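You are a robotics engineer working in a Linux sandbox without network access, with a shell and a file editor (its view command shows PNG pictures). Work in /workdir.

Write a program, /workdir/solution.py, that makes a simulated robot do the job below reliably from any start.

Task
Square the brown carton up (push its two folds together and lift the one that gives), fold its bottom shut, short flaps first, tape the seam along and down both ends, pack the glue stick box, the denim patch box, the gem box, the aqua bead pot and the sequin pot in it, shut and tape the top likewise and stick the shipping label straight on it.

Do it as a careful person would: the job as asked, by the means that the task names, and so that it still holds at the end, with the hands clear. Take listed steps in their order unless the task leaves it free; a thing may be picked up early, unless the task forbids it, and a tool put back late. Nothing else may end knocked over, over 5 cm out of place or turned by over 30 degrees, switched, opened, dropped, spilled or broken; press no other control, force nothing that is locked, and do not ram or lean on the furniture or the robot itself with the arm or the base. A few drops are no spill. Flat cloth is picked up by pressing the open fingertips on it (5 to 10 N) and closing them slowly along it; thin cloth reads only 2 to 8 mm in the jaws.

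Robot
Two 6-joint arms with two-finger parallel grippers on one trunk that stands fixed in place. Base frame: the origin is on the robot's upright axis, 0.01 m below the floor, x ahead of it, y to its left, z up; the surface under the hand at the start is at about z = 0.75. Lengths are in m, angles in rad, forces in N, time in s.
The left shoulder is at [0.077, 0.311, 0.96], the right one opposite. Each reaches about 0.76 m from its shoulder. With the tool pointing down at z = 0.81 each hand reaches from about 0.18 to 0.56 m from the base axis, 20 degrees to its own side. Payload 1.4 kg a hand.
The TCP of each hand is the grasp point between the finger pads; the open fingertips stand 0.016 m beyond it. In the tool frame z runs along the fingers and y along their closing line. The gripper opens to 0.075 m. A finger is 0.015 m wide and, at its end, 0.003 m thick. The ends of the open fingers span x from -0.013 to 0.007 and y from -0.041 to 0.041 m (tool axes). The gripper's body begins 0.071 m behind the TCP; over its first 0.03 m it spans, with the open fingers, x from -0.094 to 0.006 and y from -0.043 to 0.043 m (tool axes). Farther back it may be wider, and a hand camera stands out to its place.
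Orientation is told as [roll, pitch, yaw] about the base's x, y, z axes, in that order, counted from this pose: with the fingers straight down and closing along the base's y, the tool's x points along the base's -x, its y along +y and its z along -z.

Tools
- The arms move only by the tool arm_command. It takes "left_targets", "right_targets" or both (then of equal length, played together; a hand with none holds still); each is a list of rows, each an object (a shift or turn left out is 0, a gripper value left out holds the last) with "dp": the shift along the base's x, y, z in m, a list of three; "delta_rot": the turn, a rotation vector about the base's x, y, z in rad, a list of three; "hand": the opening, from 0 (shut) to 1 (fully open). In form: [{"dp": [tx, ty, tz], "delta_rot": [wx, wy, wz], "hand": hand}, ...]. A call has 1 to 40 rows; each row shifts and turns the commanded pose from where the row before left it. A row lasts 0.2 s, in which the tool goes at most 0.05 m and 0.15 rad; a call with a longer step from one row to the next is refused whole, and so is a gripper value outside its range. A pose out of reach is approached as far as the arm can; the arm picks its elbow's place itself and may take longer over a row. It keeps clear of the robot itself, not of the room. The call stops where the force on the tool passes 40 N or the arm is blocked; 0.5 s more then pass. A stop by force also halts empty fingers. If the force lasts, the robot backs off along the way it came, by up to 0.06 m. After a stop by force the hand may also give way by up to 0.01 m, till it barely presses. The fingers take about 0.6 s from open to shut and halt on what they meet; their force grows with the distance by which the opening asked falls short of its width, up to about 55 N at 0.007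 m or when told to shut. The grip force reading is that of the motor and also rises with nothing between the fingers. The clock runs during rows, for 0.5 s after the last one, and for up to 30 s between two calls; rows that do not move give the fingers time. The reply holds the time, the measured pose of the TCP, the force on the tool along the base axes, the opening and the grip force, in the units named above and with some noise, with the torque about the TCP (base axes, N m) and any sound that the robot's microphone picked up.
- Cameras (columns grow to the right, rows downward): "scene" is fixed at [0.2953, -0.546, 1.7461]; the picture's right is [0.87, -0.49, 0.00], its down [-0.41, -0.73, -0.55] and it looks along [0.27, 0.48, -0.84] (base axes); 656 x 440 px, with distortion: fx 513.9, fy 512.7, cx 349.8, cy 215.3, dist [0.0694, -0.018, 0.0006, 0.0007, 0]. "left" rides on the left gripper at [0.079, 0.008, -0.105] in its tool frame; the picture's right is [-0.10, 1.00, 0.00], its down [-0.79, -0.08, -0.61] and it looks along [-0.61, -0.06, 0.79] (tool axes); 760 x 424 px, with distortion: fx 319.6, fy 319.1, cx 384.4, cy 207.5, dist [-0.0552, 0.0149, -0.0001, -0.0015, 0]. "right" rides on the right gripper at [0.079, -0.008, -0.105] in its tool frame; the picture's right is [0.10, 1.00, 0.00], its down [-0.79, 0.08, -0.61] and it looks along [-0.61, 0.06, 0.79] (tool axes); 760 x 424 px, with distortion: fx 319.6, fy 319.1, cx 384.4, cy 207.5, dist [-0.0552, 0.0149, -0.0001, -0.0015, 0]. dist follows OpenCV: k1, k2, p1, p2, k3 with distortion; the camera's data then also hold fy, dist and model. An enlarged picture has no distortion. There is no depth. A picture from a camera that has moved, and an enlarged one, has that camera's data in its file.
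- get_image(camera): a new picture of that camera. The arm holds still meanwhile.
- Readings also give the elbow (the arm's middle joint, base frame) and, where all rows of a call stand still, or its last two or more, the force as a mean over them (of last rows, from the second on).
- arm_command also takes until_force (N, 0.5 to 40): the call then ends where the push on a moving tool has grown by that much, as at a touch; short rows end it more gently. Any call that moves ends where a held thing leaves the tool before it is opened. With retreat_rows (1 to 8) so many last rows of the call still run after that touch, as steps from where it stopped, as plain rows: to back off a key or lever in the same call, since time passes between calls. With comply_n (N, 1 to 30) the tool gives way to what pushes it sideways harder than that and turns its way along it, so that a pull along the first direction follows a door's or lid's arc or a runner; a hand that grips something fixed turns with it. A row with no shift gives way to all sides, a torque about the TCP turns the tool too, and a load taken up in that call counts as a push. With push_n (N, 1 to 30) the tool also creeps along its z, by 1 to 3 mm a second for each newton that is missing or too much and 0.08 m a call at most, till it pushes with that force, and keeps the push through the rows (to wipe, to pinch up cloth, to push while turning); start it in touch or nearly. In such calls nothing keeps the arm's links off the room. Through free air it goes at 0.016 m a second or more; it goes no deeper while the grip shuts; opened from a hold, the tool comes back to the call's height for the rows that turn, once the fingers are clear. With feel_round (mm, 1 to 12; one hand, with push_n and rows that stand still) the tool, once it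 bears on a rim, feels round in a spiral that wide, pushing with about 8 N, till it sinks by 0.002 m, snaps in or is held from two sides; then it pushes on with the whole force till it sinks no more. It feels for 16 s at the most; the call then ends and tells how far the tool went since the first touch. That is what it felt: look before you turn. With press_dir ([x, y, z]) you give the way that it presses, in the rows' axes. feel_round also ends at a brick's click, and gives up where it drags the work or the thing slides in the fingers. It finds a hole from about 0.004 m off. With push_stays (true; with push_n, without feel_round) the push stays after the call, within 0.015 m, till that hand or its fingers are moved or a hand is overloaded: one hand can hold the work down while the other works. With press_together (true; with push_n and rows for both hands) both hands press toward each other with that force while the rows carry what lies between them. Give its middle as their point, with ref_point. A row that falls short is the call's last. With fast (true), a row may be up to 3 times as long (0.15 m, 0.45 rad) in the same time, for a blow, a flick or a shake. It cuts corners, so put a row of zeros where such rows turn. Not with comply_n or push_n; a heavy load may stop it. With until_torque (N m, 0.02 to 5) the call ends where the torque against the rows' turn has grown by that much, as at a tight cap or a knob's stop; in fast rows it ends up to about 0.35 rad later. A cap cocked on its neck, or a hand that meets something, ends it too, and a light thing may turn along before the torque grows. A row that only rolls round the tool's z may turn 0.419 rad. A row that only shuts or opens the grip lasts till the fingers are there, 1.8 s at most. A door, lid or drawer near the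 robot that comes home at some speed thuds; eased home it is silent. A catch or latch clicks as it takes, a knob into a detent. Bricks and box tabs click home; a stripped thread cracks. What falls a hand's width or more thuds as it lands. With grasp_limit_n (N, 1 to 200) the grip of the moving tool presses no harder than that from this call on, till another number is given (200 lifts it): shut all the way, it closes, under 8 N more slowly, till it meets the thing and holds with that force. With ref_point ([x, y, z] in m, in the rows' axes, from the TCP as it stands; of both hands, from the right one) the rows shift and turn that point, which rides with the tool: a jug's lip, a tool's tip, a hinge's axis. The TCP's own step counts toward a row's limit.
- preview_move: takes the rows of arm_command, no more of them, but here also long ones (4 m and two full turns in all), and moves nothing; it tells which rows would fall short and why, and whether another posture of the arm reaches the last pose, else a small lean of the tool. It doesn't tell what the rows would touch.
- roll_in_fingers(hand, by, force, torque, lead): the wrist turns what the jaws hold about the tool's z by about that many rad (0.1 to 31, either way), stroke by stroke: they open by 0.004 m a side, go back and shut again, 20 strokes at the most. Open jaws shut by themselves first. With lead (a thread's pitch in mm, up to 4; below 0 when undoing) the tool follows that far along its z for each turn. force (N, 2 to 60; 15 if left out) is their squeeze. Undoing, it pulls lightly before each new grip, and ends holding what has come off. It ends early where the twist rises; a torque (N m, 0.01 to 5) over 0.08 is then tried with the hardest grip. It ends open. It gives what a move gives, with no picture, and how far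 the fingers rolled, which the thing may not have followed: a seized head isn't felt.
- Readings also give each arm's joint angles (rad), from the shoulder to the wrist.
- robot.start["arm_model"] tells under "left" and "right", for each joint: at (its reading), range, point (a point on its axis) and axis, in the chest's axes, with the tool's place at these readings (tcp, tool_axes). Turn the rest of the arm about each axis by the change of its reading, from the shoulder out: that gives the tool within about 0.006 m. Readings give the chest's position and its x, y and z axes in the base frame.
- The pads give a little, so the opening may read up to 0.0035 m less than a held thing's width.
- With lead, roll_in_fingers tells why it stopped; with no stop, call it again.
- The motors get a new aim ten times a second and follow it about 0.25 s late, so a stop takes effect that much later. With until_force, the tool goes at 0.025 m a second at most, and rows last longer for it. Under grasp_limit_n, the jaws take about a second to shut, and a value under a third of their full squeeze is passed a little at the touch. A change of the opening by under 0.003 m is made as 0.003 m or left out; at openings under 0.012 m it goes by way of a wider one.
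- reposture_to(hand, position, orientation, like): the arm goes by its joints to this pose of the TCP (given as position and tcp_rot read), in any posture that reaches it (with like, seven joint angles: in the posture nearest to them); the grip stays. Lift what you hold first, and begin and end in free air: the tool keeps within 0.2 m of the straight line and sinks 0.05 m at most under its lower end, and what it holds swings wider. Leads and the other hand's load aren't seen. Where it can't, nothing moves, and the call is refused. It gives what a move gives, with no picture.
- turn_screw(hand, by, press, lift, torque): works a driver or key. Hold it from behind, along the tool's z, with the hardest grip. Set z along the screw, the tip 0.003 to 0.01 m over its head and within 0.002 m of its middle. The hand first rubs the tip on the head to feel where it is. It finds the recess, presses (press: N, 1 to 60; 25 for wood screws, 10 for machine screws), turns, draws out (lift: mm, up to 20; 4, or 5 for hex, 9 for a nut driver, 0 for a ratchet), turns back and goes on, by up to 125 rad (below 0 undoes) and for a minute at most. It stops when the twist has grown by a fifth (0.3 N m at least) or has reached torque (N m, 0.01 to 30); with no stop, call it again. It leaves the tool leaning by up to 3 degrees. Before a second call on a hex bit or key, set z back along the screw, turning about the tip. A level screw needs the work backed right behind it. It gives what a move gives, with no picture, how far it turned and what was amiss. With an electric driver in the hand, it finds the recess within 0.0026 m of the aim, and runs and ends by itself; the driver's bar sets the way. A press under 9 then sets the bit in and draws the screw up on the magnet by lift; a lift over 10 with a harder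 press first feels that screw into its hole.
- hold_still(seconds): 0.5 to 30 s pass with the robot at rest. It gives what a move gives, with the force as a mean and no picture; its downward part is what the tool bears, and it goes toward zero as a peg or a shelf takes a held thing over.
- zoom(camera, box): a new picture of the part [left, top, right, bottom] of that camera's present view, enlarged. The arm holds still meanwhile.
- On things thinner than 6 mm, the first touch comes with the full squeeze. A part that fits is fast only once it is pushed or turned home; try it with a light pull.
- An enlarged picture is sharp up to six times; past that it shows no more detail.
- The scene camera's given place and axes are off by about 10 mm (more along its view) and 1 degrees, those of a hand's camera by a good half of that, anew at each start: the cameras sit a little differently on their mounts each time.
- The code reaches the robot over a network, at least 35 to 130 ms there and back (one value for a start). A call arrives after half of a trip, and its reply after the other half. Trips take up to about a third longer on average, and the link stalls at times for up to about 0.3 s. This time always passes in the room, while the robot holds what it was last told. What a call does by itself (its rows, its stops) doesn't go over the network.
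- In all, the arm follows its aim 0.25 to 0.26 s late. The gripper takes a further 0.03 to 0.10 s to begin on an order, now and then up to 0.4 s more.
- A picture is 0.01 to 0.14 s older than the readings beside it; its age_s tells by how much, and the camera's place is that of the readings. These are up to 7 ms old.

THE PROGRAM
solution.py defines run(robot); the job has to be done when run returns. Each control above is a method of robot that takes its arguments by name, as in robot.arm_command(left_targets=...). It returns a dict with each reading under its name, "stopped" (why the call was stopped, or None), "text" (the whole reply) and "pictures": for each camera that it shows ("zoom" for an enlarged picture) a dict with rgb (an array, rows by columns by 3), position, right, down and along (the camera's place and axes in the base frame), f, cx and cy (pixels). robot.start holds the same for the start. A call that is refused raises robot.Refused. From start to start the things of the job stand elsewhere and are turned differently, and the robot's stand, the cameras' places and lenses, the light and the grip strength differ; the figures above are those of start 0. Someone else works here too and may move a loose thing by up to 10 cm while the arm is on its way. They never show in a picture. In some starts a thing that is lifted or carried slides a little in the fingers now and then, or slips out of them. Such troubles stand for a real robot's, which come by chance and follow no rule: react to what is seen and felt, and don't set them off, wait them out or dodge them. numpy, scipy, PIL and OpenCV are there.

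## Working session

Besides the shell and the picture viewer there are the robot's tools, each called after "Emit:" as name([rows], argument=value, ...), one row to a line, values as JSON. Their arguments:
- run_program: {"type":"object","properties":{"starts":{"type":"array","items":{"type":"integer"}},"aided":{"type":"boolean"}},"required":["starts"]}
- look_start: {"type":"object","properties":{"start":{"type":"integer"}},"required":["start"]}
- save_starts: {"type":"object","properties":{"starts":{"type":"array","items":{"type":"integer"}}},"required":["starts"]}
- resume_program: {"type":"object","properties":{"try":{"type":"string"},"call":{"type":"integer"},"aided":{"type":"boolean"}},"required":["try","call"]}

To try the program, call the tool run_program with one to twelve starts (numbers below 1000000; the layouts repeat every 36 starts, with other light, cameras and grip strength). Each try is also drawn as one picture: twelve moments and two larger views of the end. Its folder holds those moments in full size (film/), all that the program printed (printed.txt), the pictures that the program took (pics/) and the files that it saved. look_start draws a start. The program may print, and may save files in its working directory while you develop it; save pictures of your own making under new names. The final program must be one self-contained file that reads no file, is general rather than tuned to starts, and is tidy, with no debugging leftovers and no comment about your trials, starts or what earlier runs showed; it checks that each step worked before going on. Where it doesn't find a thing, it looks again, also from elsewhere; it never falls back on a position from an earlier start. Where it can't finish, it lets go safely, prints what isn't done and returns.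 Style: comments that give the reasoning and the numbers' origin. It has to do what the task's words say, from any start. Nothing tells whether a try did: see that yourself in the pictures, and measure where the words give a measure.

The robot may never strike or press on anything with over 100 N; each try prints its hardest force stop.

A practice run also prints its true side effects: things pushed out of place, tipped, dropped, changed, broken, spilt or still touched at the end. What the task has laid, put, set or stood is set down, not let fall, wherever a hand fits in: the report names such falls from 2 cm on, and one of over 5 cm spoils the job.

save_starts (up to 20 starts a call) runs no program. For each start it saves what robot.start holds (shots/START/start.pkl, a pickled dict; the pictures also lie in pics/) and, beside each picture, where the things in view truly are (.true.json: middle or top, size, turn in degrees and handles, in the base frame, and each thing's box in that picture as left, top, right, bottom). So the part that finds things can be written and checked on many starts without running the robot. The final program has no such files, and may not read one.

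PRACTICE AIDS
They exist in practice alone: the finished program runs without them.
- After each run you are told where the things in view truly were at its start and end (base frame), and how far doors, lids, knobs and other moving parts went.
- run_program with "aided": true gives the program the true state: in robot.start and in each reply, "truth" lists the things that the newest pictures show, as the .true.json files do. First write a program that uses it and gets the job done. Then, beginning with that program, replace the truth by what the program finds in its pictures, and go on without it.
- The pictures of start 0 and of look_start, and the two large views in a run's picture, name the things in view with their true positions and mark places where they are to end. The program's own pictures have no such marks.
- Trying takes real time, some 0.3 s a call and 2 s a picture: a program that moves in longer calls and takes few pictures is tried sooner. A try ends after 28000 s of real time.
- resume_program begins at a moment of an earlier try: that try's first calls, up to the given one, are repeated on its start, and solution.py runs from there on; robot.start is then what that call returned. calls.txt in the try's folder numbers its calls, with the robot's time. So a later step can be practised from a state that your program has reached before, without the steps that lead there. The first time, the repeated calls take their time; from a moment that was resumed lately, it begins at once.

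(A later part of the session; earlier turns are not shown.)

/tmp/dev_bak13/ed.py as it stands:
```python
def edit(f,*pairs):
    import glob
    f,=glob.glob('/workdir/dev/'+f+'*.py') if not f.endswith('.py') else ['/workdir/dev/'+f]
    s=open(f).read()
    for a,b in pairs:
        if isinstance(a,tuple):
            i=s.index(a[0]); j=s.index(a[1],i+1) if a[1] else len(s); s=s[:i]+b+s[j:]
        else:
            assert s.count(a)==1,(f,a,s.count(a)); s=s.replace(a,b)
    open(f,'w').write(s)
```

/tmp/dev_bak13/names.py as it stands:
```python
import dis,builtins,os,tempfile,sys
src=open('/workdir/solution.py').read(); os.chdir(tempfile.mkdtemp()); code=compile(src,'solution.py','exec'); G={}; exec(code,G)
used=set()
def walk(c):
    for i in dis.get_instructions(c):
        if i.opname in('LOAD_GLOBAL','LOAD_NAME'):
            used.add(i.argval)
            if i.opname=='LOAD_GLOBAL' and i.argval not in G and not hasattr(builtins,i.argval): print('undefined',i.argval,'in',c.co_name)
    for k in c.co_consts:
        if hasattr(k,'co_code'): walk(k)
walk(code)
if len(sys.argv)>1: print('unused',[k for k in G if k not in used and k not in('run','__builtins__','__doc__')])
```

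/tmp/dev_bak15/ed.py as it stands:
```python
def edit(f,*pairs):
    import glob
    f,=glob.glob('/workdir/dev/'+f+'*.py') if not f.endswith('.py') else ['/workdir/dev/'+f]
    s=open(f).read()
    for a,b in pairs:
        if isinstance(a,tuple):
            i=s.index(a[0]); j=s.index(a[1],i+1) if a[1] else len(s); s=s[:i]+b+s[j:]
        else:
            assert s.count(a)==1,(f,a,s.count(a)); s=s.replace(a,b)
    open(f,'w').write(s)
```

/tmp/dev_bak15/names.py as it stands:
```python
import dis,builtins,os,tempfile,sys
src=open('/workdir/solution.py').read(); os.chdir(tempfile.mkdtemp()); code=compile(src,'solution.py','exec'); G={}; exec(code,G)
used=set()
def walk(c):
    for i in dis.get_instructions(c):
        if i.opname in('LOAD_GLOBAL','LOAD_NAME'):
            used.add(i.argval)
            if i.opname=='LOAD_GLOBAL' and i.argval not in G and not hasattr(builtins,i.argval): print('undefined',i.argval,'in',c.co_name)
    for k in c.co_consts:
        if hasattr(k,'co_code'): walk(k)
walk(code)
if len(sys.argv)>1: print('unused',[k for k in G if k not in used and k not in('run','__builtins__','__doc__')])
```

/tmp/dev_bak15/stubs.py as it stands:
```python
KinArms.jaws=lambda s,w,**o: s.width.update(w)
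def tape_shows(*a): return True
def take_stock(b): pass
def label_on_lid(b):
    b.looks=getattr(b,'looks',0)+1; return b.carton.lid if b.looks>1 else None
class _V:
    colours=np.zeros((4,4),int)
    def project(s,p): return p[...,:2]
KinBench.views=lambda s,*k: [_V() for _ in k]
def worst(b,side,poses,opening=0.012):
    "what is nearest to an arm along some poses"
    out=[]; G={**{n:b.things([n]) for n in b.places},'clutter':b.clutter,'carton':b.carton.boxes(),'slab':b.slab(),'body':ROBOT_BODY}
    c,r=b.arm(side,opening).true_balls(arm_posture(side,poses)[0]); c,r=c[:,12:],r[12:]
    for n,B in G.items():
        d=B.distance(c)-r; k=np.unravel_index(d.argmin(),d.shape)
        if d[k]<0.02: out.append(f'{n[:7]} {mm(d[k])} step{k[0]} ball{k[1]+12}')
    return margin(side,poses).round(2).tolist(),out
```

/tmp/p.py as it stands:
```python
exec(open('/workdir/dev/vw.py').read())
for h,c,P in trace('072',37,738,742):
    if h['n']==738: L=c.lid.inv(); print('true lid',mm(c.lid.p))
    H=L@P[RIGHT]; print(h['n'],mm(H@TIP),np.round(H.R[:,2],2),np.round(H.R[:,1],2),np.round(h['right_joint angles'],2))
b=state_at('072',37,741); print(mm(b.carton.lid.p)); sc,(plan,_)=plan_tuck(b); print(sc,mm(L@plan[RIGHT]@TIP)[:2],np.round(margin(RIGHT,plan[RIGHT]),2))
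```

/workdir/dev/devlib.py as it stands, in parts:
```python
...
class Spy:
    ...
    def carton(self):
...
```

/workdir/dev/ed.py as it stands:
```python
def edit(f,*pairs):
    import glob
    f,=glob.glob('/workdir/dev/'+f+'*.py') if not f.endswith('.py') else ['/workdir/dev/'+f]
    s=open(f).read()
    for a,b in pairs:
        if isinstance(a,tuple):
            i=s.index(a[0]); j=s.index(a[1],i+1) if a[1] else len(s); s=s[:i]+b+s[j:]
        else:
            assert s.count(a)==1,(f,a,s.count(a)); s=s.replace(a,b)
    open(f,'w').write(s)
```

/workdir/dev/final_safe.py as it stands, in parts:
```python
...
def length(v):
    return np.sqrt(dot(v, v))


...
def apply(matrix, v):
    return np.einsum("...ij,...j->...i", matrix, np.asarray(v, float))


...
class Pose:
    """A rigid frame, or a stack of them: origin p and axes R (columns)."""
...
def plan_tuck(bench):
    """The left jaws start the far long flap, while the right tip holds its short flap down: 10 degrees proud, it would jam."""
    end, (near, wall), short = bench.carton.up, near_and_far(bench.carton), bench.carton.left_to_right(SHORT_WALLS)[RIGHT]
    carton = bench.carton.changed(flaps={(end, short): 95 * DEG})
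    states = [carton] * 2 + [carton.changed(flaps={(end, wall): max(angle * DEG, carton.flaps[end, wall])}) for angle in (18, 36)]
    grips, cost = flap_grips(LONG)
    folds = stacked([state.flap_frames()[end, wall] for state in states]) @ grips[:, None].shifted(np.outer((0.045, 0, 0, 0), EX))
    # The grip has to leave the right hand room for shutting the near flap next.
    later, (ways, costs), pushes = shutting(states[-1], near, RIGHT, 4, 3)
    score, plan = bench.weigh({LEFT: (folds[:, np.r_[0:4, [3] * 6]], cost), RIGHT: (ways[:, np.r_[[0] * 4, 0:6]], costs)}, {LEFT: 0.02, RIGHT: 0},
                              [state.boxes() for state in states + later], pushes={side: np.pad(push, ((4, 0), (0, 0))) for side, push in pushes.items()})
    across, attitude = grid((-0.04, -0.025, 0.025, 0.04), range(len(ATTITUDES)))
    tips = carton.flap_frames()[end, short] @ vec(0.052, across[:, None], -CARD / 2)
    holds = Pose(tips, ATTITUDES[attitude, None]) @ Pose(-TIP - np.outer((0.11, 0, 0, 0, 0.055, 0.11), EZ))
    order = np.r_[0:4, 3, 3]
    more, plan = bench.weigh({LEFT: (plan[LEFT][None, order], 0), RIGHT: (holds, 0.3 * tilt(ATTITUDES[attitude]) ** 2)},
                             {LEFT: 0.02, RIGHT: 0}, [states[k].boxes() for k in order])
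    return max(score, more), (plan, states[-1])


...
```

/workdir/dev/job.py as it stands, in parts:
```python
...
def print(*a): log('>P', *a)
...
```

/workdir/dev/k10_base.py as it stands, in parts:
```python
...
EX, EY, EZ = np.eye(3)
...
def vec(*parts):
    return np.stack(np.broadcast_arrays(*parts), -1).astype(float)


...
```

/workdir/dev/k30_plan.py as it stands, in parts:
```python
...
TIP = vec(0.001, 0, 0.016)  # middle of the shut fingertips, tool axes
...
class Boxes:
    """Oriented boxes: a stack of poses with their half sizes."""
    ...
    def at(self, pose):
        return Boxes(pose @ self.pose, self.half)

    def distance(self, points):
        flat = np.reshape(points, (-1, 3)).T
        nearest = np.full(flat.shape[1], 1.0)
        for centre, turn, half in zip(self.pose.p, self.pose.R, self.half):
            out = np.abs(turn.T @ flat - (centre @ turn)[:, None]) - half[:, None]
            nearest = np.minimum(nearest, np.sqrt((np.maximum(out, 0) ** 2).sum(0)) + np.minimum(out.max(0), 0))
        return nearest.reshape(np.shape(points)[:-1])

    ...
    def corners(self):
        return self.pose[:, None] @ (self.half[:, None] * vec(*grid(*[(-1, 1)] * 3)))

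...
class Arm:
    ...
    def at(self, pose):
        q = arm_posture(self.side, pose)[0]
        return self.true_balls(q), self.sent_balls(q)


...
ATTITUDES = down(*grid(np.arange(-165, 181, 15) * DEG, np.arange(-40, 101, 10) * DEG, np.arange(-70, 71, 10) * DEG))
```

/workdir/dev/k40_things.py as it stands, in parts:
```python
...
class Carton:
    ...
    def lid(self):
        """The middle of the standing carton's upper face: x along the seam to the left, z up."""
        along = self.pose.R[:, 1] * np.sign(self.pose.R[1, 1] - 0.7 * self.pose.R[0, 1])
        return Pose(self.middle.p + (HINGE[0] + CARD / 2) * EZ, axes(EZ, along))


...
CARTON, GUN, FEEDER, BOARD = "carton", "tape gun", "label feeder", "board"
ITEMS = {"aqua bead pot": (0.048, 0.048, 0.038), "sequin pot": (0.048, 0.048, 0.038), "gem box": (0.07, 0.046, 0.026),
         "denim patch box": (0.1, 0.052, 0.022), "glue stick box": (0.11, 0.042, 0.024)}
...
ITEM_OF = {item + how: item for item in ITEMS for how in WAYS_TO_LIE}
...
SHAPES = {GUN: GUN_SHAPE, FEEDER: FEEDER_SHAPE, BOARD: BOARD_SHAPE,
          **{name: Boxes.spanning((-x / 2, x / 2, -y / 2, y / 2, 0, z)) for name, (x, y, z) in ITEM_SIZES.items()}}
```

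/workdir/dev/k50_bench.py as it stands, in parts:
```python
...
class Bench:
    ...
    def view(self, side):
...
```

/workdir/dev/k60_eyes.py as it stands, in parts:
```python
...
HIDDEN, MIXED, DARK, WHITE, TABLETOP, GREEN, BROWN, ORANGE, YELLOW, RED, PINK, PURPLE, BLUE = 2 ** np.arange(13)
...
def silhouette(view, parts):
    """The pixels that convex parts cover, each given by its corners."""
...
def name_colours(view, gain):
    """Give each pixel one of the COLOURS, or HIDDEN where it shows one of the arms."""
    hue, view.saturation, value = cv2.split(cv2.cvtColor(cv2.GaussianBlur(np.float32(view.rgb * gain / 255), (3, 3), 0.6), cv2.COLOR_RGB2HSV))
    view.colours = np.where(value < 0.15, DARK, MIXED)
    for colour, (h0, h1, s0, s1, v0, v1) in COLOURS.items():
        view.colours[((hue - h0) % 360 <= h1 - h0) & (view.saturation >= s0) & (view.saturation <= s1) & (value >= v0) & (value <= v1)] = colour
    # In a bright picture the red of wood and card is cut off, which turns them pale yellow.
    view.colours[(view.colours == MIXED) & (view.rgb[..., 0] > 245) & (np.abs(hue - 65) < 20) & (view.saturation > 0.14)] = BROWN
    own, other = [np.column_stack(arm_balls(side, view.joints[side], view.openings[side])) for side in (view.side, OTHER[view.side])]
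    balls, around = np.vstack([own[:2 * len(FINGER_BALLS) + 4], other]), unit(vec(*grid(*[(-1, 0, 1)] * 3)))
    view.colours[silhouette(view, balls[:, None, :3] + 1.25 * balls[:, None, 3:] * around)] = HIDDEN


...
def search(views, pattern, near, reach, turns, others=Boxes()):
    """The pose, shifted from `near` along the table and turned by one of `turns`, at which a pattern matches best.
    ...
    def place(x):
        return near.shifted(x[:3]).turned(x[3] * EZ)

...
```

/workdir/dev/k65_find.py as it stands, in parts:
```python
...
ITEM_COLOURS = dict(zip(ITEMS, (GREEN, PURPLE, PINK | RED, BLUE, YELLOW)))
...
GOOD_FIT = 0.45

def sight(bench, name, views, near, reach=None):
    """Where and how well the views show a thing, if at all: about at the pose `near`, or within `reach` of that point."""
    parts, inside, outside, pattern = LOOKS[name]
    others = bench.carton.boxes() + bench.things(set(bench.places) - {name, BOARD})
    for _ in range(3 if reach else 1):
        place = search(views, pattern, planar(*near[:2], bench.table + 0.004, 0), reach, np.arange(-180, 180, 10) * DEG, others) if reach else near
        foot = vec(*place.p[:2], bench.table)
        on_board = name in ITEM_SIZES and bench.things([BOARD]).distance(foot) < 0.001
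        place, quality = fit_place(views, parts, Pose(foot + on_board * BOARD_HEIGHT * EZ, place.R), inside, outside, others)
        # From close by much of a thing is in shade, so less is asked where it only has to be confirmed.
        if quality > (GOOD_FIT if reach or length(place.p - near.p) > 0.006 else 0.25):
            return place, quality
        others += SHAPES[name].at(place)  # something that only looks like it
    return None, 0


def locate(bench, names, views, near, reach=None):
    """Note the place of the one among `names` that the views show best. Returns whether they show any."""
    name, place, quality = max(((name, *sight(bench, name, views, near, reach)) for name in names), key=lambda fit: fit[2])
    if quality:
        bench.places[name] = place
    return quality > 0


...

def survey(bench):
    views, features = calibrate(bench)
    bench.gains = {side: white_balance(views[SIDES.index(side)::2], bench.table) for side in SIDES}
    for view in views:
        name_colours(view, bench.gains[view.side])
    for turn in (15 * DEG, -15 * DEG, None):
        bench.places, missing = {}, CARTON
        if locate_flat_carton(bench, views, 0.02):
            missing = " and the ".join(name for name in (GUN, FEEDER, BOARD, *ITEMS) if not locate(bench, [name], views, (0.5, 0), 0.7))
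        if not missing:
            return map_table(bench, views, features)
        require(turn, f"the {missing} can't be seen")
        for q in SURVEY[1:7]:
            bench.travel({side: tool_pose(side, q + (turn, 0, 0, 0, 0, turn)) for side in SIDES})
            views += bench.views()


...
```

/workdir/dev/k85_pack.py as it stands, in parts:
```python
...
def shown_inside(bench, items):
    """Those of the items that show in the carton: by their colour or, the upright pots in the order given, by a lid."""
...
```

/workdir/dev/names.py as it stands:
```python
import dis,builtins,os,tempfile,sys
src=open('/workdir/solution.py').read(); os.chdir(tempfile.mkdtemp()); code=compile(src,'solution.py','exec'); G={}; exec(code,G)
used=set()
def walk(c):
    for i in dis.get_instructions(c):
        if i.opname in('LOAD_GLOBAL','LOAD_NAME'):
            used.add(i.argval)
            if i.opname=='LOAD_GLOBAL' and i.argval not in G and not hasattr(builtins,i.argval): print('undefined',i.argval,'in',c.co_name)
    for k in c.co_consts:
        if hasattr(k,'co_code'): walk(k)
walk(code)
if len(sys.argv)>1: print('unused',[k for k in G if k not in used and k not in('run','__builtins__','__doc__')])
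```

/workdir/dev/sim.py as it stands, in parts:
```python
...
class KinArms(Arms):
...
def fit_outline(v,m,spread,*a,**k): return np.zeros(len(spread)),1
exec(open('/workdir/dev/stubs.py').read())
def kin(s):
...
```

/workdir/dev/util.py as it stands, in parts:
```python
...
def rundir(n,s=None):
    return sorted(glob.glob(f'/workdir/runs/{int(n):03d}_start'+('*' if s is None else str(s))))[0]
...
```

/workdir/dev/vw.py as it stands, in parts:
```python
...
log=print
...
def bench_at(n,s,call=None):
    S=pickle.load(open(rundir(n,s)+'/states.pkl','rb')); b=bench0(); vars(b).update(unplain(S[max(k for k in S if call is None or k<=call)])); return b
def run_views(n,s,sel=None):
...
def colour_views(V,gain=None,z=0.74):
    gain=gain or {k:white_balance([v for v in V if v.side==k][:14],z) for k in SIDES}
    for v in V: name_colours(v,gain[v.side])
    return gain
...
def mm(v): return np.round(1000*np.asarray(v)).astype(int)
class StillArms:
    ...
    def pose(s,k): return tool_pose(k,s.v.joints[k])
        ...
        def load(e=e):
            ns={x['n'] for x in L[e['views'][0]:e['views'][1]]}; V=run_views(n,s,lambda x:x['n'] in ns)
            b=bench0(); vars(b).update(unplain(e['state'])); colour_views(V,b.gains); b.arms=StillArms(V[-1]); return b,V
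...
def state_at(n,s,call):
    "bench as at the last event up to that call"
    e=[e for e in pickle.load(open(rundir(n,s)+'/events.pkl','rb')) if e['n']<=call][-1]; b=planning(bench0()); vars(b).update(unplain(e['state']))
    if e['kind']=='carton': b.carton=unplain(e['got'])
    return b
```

```bash
cd /workdir && python3 - <<'EOF'
exec(open('/workdir/dev/ed.py').read())
edit('k75',('''    holds = Pose(tips, ATTITUDES[attitude, None]) @ Pose(-TIP - np.outer((0.11, 0, 0, 0, 0.055, 0.11), EZ))
''','''    # The tip comes and goes more steeply than it points, to pass well inside the long flaps' rims.
    way_in = apply(carton.lid.R, ATTITUDES[attitude, None, :, 2] @ carton.lid.R * (1, 0.5, 1))
    holds = Pose(tips - vec(0.11, 0, 0, 0, 0.055, 0.11)[:, None] * way_in, ATTITUDES[attitude, None]) @ Pose(-TIP)
'''))
s=open('dev/stubs.py').read()
if 'take_label_' not in s: open('dev/stubs.py','a').write('''
take_label_=take_label
def take_label(b):
    o=KinArms.opening; KinArms.opening=lambda s,k: s.width[k]
    try: take_label_(b)
    finally: KinArms.opening=o
''')
EOF
dev/J "LAST=12; SUBST=False" 0; python3 /tmp/p.py | tail -2; timeout 560 dev/S 1,12 1 4 9 21 30 11 >/dev/null 2>&1; dev/F | cut -c1-330; grep -o "fold-long-flap:[0-9.]*" /tmp/sim.txt | cut -d: -f2 | tr '\n' ' '
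```

```text
0.4297450097583779 [[-89  54  89]
 [-72  30  -8]] [0.25 0.59 0.59 0.59 0.47 0.25]
1 (.44,-.06,28) (.44,-.04,48) (.42,.00,38) (.44,-.00,48)
4 (.46,-.12,23) (.44,-.12,38) pack-denim-patch-box:6.8! pack-glue-stick-box:8.0! (.44,-.08,58) (.44,-.12,38)
9 (.44,-.08,28) (.44,-.08,43) (.42,-.00,38) (.44,-.04,48) tape-seam:4.2!
11 (.44,-.04,33) (.44,-.04,48) (.42,-.00,38) carry:4.7! carry:7.7! carry:8.2! (.42,-.14,33)
21 (.44,-.12,23) (.44,-.12,38) pack-glue-stick-box:6.8! pack-denim-patch-box:7.2! (.42,-.10,8) (.44,-.12,38)
30 (.44,-.10,23) (.44,-.06,48) (.38,-.04,28) (.44,-.06,48)
0.4 0.4 0.3 0.4 0.4 0.4 0.3 0.6 0.3 0.3 0.3 0.4 
```

```bash
cd /workdir && grep '^11 ' /tmp/sim.txt | tr '|' '\n' | sed -n '8,11p' | cut -c1-200; sed -n '/> STEP 8/,/> STEP 11/p' runs/067_start11/log.txt | grep -E '^[->]' | grep -v '^-   \|tape gun' | sed -E 's/ up1 c[0-9]* 90,90,90,90//; s/\|.*//' | tr '\n' ';' | cut -c1-900; echo; sed -n '/^def flap_grips/,/^def slide_carton/p' dev/k70_carton.py | head -75
```

```text
 carry:3.4 carry:4.7! carry:7.7! carry:8.2! fold-short-flaps:0.8 
 fold-long-flap:0.4 shut-long-flap:0.2 shut-long-flap:0.2 (0.42,-0.14,33)
 take-tape-gun:0.0 tape-seam:1.0 
 slide:0.4 take-label:1.7 stick-label-on:0.4 press-label-on:0.3 press-label-on:0.3 
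> STEP 8 #750 t=1500;- fold the short flaps 0.9;> #774 C (0.420,-0.003,39) 1,81,1,86 ;> STEP 9 #774 t=1574;> carry the carton 3.5;> #790 C (0.418,-0.134,3) 1,81,1,86 ;> carry the carton 4.8;> #808 C (0.419,-0.139,4) 1,81,1,86 ;> carry the carton 7.8;> #825 C (0.416,-0.189,4) 1,81,1,86 ;> carry the carton 8.3;> #842 C (0.413,-0.146,32) 1,81,1,86 ;- fold a long flap 0.5;- shut a long flap 0.2;- shut a long flap 0.2;> #917 C (0.411,-0.148,34) 53,88,53,88 ;> STEP 10 #917 t=1873;- slide the carton 0.2;> #946 C (0.423,-0.135,30) 53,88,53,88 ;- tape the seam 1.4;> #967 gun roller [ 1  1 -1] handle err [ 0  0 -6];> #1012 C (0.423,-0.135,30) 90,90,90,90 ;> STEP 11 #1012 t=2077;

def flap_grips(width):
    """Ways to take a flap in the jaws, in the flap's frame, and their costs."""
    across, slant, face = grid(np.linspace(-1, 1, 5), np.arange(-60, 61, 10) * DEG, (-1, 1))
    grips = Pose(vec(FLAP - 0.022, across * (width / 2 - 0.038), 0), rot(EZ, slant) @ axes(-EX, face[:, None] * EY))
    return grips, 0.5 * slant**2 + 0.2 * across**2


def plan_carries(bench, goal, cost, end):
    """Scored plans for taking the carton to `goal` by an open flap at `end`, just clear of the table."""
    carton = bench.carton
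    # Level fingers would bring the forearm onto the robot's body, so they take a lying carton a little from above.
    pitch = 12 * DEG * np.cross(carton.pose.R[:, 0] * (1 if end == TOP else -1), EZ)
    states = ([carton] * 2 + [carton.put(carton.middle.turned(pitch).toward(goal, share), bench.table + 0.016) for share in np.linspace(0, 1, 5)]
              + [carton.put(goal, bench.table)] * 2)
    way, boxes = stacked([state.pose for state in states]), [state.boxes() for state in states]
    points = (way @ carton.pose.inv())[:, None] @ boxes[0].balls()[:, :3]
    cost = cost + crowding(bench, points[3:], 0.014).max() + crowding(bench, points[-1], 0.025) + footing(bench, goal.p)
    grips, costs = flap_grips(vec(LONG, SHORT, LONG, SHORT)[:, None])
    is_open = np.broadcast_to(carton.flaps[end, :, None] < 25 * DEG, grips.shape)
    grips = (carton.pose.inv() @ carton.flap_frames()[end, :, None] @ grips[None].shifted(vec((0.05, 0), 0, 0)[:, None, None]))[:, is_open]
    strokes = way @ grips[np.r_[0, [1] * (len(way) - 2), 0], np.arange(grips.shape[1])[:, None]]
    strokes = strokes.turned(np.outer(np.arange(len(way)) < 2, pitch), strokes.p[:, 1:2])
    # The pads hold little twist, so the weight must not have a long lever about their closing line.
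    lever = np.abs(dot(np.cross(stacked([state.middle for state in states]).p - strokes.p, EZ), strokes.R[..., 1])).max(1)
    plans = [bench.weigh({side: (strokes, cost + np.resize(costs, len(strokes)) + excess(lever, 0.03, 0.025))}, {side: FLAP_OPENING}, boxes, (), True) for side in SIDES]
    return [(score, (plan, states[-1])) for score, plan in plans]


def grip_flaps(bench, plan):
    """Slip the jaws over the flaps' edges and shut them. The card reads 3 mm."""
    bench.arms.settle(*plan, tolerance=0.004, tries=2)
    bench.arms.move(step_of(plan, 1), speed=0.06)
    bench.arms.jaws(dict.fromkeys(plan, 0), grasp_limit_n=FLAP_GRIP)
    require(all(0.0015 < bench.arms.opening(side) < 0.007 for side in plan), "the jaws missed the flap")


def carry_by_flap(bench, goals, end):
    """Set the carton's middle at the best of the `goals` (poses with their costs)."""
    arms = bench.arms
    plan, carried = approach(bench, CARTON, "carry the carton", lambda: sum((plan_carries(bench, *goal, end) for goal in goals), []), FLAP_OPENING)
    (side, stroke), = plan.items()
    grip_flaps(bench, plan)
    before, bench.carton = bench.carton, carried
    arms.move({side: stroke[2:-1]}, speed=0.1)
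    arms.jaws({side: FLAP_OPENING})
    arms.move({side: arms.aim[side] @ stroke[-2].inv() @ stroke[-1]}, speed=0.1)
    find_carton(bench, before)


def plan_shoves(bench, way, spot, inward):
    """Scored plans, one per hand, for pushing the flat carton's middle along `way` by a `spot` on its edge."""
    way = way[np.r_[0, 0, :len(way), -1]]
    off, above = np.zeros((2, len(way)))
    off[[0, 1, -1]], above[[0, -1]] = 0.02, 0.05
    strokes = Pose(vec(*(way @ (spot - np.outer(off, inward))).T[:2], bench.table + above), ATTITUDES[:, None]) @ Pose(-TIP)
    states = [bench.carton.put(middle, bench.table) for middle in way]
    for side in SIDES:
        cost = tilt(ATTITUDES) ** 2
        for k in (1, -2):
            # The table's drag on the rubber tip bends the arm. If that dug the tip in, it would jam.
            ahead, q = way[k].R @ inward, arm_posture(side, strokes[:, k])[0]
            up, on = (bearing(side, q, [(force, TIP)]) / np.sqrt(JOINT_STIFFNESS) for force in (EZ, ahead))
            cost = cost + excess(dot(up, on) / dot(up, up), -0.1, 0.3) + excess(np.abs(overhang(ATTITUDES, ahead) - 0.3), 0.25, 0.35)
        score, plan = bench.weigh({side: (strokes, cost)}, {side: 0}, [state.boxes() for state in states], alone=True)
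        yield score, (plan, states[-1])


def shove_carton(bench, rate, wish):
    """Push the flat carton toward a better site with one fingertip that skims the table."""
    edge, place, distance = grid(np.arange(4) * np.pi / 2, np.linspace(-0.8, 0.8, 11), np.arange(0.03, 0.16, 0.025))
    inward = rot(EZ, edge) @ EX
    spots = (HINGE[0] + FLAP, (LONG + SHORT) / 2, 0) * (place[:, None] * np.cross(EZ, inward) - inward)
    lever = np.cross(spots, inward)[:, 2:] / DRAG_RADIUS
    advance = distance[:, None] * np.linspace(0, 1, 4) / (1 + lever**2)
    turn = advance * lever / DRAG_RADIUS
```

```bash
cd /workdir && cat > /tmp/p.py <<'EOF'
exec(open('/workdir/dev/vw.py').read())
import re
def share(b,V,name):
    seen=np.concatenate([v.colours[silhouette(v,SHAPES[name].at(b.places[name]).corners())] for v in V]); seen=seen[seen!=HIDDEN]
    return (seen&ITEM_COLOURS[name]>0).mean()
V=run_views('072',45,lambda e:703<e['n']<=733); b=bench_at('072',45); colour_views(V,b.gains); b=state_at('072',45,760); print('false',share(b,V,'glue stick box'))
R=[]
for d in sorted(glob.glob('runs/07[02]_*')+glob.glob('runs/069_*')):
    n,s=d[5:8],int(d[14:]); call=int(re.search(r'> STEP 1 #(\d+)',open(d+'/log.txt').read()).group(1))
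    V=run_views(n,s,lambda e:e['n']<=call); b=bench_at(n,s,call); colour_views(V,b.gains); R.append([share(b,V,k) for k in ITEMS])
print(list(ITEMS)); print(np.round(np.sort(R,0)[[0,1,2,18,-1]],3))
EOF
python3 /tmp/p.py
```

```text
false 0.0
['aqua bead pot', 'sequin pot', 'gem box', 'denim patch box', 'glue stick box']
[[0.003 0.012 0.419 0.232 0.   ]
 [0.007 0.013 0.425 0.26  0.057]
 [0.008 0.019 0.427 0.273 0.069]
 [0.031 0.043 0.535 0.337 0.226]
 [0.189 0.195 0.652 0.439 0.413]]
```

```bash
cd /workdir && cat > /tmp/p.py <<'EOF'
exec(open('/workdir/dev/vw.py').read())
b=state_at('072',45,760); print(b.clutter.distance(b.places['glue stick box'].p+0.02*EZ))
R=[]
for d in sorted(glob.glob('runs/07[02]_*')+glob.glob('runs/06[79]_*')):
    b=bench_at(d[5:8],int(d[14:]),100)
    if b.places: R.append(min(b.clutter.distance(p.p+0.02*EZ) for k,p in b.places.items()))
print(np.round(np.sort(R)[:5],3),len(R), Boxes().distance(EZ))
class B: 
    table=0; carton=None
for n,s,k,rgb,g,col,sat,px in pickle.load(open('/tmp/inside.pkl','rb')):
    v=type('V',(),dict(rgb=rgb,colours=col,project=lambda p:px)); B.look=lambda *a:[v]; carton_floor=lambda b:Pose()
    r=shown_inside(B,list(ITEMS))
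    if len(r)<5: print(n,s,r)
EOF
python3 /tmp/p.py
```

```text
-0.003588265342004515
[-0.057 -0.003  0.054  0.06   0.069] 48 1.0
067 1 ['gem box', 'denim patch box', 'glue stick box', 'aqua bead pot']
069 40 ['gem box', 'denim patch box', 'glue stick box', 'aqua bead pot']
070 63 ['gem box', 'denim patch box', 'glue stick box', 'aqua bead pot']
```

```bash
cd /workdir && cat > /tmp/p.py <<'EOF'
exec(open('/workdir/dev/vw.py').read())
for d in sorted(glob.glob('runs/07[02]_*')+glob.glob('runs/06[789]_*')):
    b=bench_at(d[5:8],int(d[14:]),100)
    r={k:int(mm(b.clutter.distance(p.p+0.02*EZ))) for k,p in b.places.items()}
    r={k:x for k,x in r.items() if x<50}
    if r:
        k=min(r,key=r.get); i=min(range(len(b.clutter.half)),key=lambda i:b.clutter[i:i+1].distance(b.places[k].p+0.02*EZ))
        print(d,r,mm(b.places[k].p),mm(b.clutter.pose.p[i]),mm(b.clutter.half[i]))
EOF
python3 /tmp/p.py
```

```text
runs/070_start60 {'tape gun': -57, 'label feeder': -57, 'aqua bead pot': -57, 'sequin pot': -57, 'gem box': -57, 'denim patch box': -57, 'glue stick box': -57} [ 499 -483  737] [675   0 772] [ 525 1000   73]
runs/070_start69 {'glue stick box': -3} [ 798 -194  742] [ 852 -151  808] [57 59 67]
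```

```bash
cd /workdir && python3 - <<'EOF'
exec(open('/workdir/dev/ed.py').read())
edit('k60',(("    # In a bright picture the red","    own, other ="),'''    # In a bright picture red is cut off, which turns wood and card pale yellow, and yellow greenish.
    glare = (view.colours == MIXED) & (view.rgb[..., 0] > 245) & (np.abs(hue - 65) < 20) & (view.saturation > 0.14)
    view.colours[glare] = np.where(view.saturation[glare] > 0.45, YELLOW, BROWN)
'''))
edit('k65',('''def sight(bench,''','''def is_plausible(bench, name, views, place):
    """Printed matter also has white fields, but it is among the clutter and lacks a box's colour, which covers at least 6 % of a box."""
    if name not in ITEM_OF:
        return True
    seen = np.concatenate([view.colours[silhouette(view, SHAPES[name].at(place).corners())] for view in views])
    coloured = "pot" in name or (seen & ITEM_COLOURS[ITEM_OF[name]] > 0).sum() > 0.01 * (seen != HIDDEN).sum()
    return coloured and (bench.edge is None or bench.clutter.distance(place.p + 0.02 * EZ) > 0)


def sight(bench,'''),
("if quality > (GOOD_FIT if reach or length(place.p - near.p) > 0.006 else 0.25):",
 "confirmed = not reach and length(place.p - near.p) < 0.006 and quality > 0.25\n        if confirmed or quality > GOOD_FIT and is_plausible(bench, name, views, place):"),
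('''            missing = " and the ".join(name for name in (GUN, FEEDER, BOARD, *ITEMS) if not locate(bench, [name], views, (0.5, 0), 0.7))
''','''            missing = " and the ".join(name for name in (GUN, FEEDER, BOARD, *ITEMS) if not is_found(name))
'''),
('''def survey(bench):
''','''def survey(bench):
    def is_found(name):
        """The items are sought on their board first."""
        return BOARD in bench.places and locate(bench, [name], views, bench.places[BOARD].p, 0.2) or locate(bench, [name], views, (0.5, 0), 0.7)

'''))
EOF
grep -n "edge\b" dev/k45_calib.py dev/k50_bench.py | cut -c1-170; grep -n "clutter" dev/k45_calib.py dev/k50_bench.py | cut -c1-190
```

```text
dev/k50_bench.py:23:        self.edge = Pose()  # on the table's front edge, x pointing across the table
dev/k50_bench.py:22:        self.clutter = Boxes.spanning((0.15, 1.2, -1, 1, 0.7, 0.845), (0.56, 1.2, -1, 1, 0.7, 1.05))
dev/k50_bench.py:74:        return self.clutter + self.things(self.places) + self.slab() + (self.carton.boxes() if self.carton else Boxes())
dev/k50_bench.py:92:        work, avoid = self.slab() + self.things(touched), self.clutter + self.things(set(self.places) - set(touched))
```

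```bash
cd /workdir && python3 - <<'EOF'
exec(open('/workdir/dev/ed.py').read())
edit('k65',(("def is_plausible(","def sight("),'''def lacks_colour(name, views, place):
    """Printed matter has white fields like a box, but not its colour, which covers 6 % of a box or more."""
    if "box" not in name:
        return False
    seen = np.concatenate([view.colours[silhouette(view, SHAPES[name].at(place).corners())] for view in views])
    return (seen & ITEM_COLOURS[ITEM_OF[name]] > 0).sum() < 0.01 * (seen != HIDDEN).sum()


'''),("and is_plausible(bench, name, views, place):","and not lacks_colour(name, views, place):"))
EOF
dev/J "LAST=12; SUBST=False" 0; cat > /tmp/reg2.py <<'EOF'
exec(open('/workdir/dev/vw.py').read())
import re
for rs in sys.argv[1:]:
    n,s=rs.split(':'); s=int(s)
    call=int(re.search(r'> STEP 1 #(\d+)',open(rundir(n,s)+'/log.txt').read()).group(1))
    V=run_views(n,s,lambda e:e['n']<=call)[:28]; b=bench_at(n,s,call); old=dict(b.places); t=time.time()
    calibrate=lambda b:(V,np.zeros((0,3))); map_table=lambda *a:None
    try: survey(b); print(rs,[int(mm(length(b.places[k].p-old[k].p))) for k in old],round(time.time()-t),end='; ',flush=True)
    except Exception as e: print(rs,'FAIL',list(b.places),repr(e)[:60])
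EOF
export OMP_NUM_THREADS=1; python3 /tmp/reg2.py 070:{69,54,55,60,61,62,64,68,70} 067:{0,4,11,23,29} > /tmp/r1.txt 2>&1 & python3 /tmp/reg2.py 069:{38,39,41,42,44,46,48} 072:{69,45,50,57,66,37,43} > /tmp/r2.txt 2>&1; wait; cat /tmp/r1.txt /tmp/r2.txt | tr -d ' '
```

```text
070:69[0,0,1,1,0,0,1,496]5;070:54[0,0,0,0,0,0,0,0]5;070:55[0,0,0,0,0,0,0,0]5;070:60[0,1,0,0,0,0,0,0]5;070:61[0,0,0,0,0,1,0,0]5;070:62[0,0,0,0,0,0,0,1]6;070:64[0,0,0,0,0,0,0,1]6;070:68[0,0,0,0,0,0,0,1]6;070:70[0,0,0,0,0,0,0,0]6;067:0[0,0,0,0,0,0,0,0]6;067:4[0,0,0,0,0,0,0,0]6;067:11[0,0,0,0,0,0,0,0]6;067:23[0,0,0,0,0,0,1,1]6;067:29[0,0,0,0,0,0,0,0]6;069:38[0,0,0,0,0,0,0,0]5;069:39[0,0,0,0,0,1,0,0]5;069:41[0,0,0,0,0,0,0,1]5;069:42[0,0,0,0,0,0,1,0]5;069:44[0,0,0,0,0,0,0,0]5;069:46[0,0,0,0,0,0,0,0]5;069:48[0,0,0,0,0,0,0,0]6;072:69[0,0,0,0,0,0,1,0]6;072:45[0,0,0,1,0,1,0,0]6;072:50[0,0,0,0,0,0,0,0]6;072:57[0,0,0,0,0,0,0,1]6;072:66[0,0,0,0,0,0,0,0]6;072:37[0,0,0,0,0,0,1,0]6;072:43[0,0,0,1,0,0,0,0]6;
```

```bash
cd /workdir && dev/J "LAST=12; SUBST=False" 0 && timeout 300 python3 dev/dry.py 2 2>&1 | grep -c BUG; python3 dev/names.py | tail -3
```

```text
0
```

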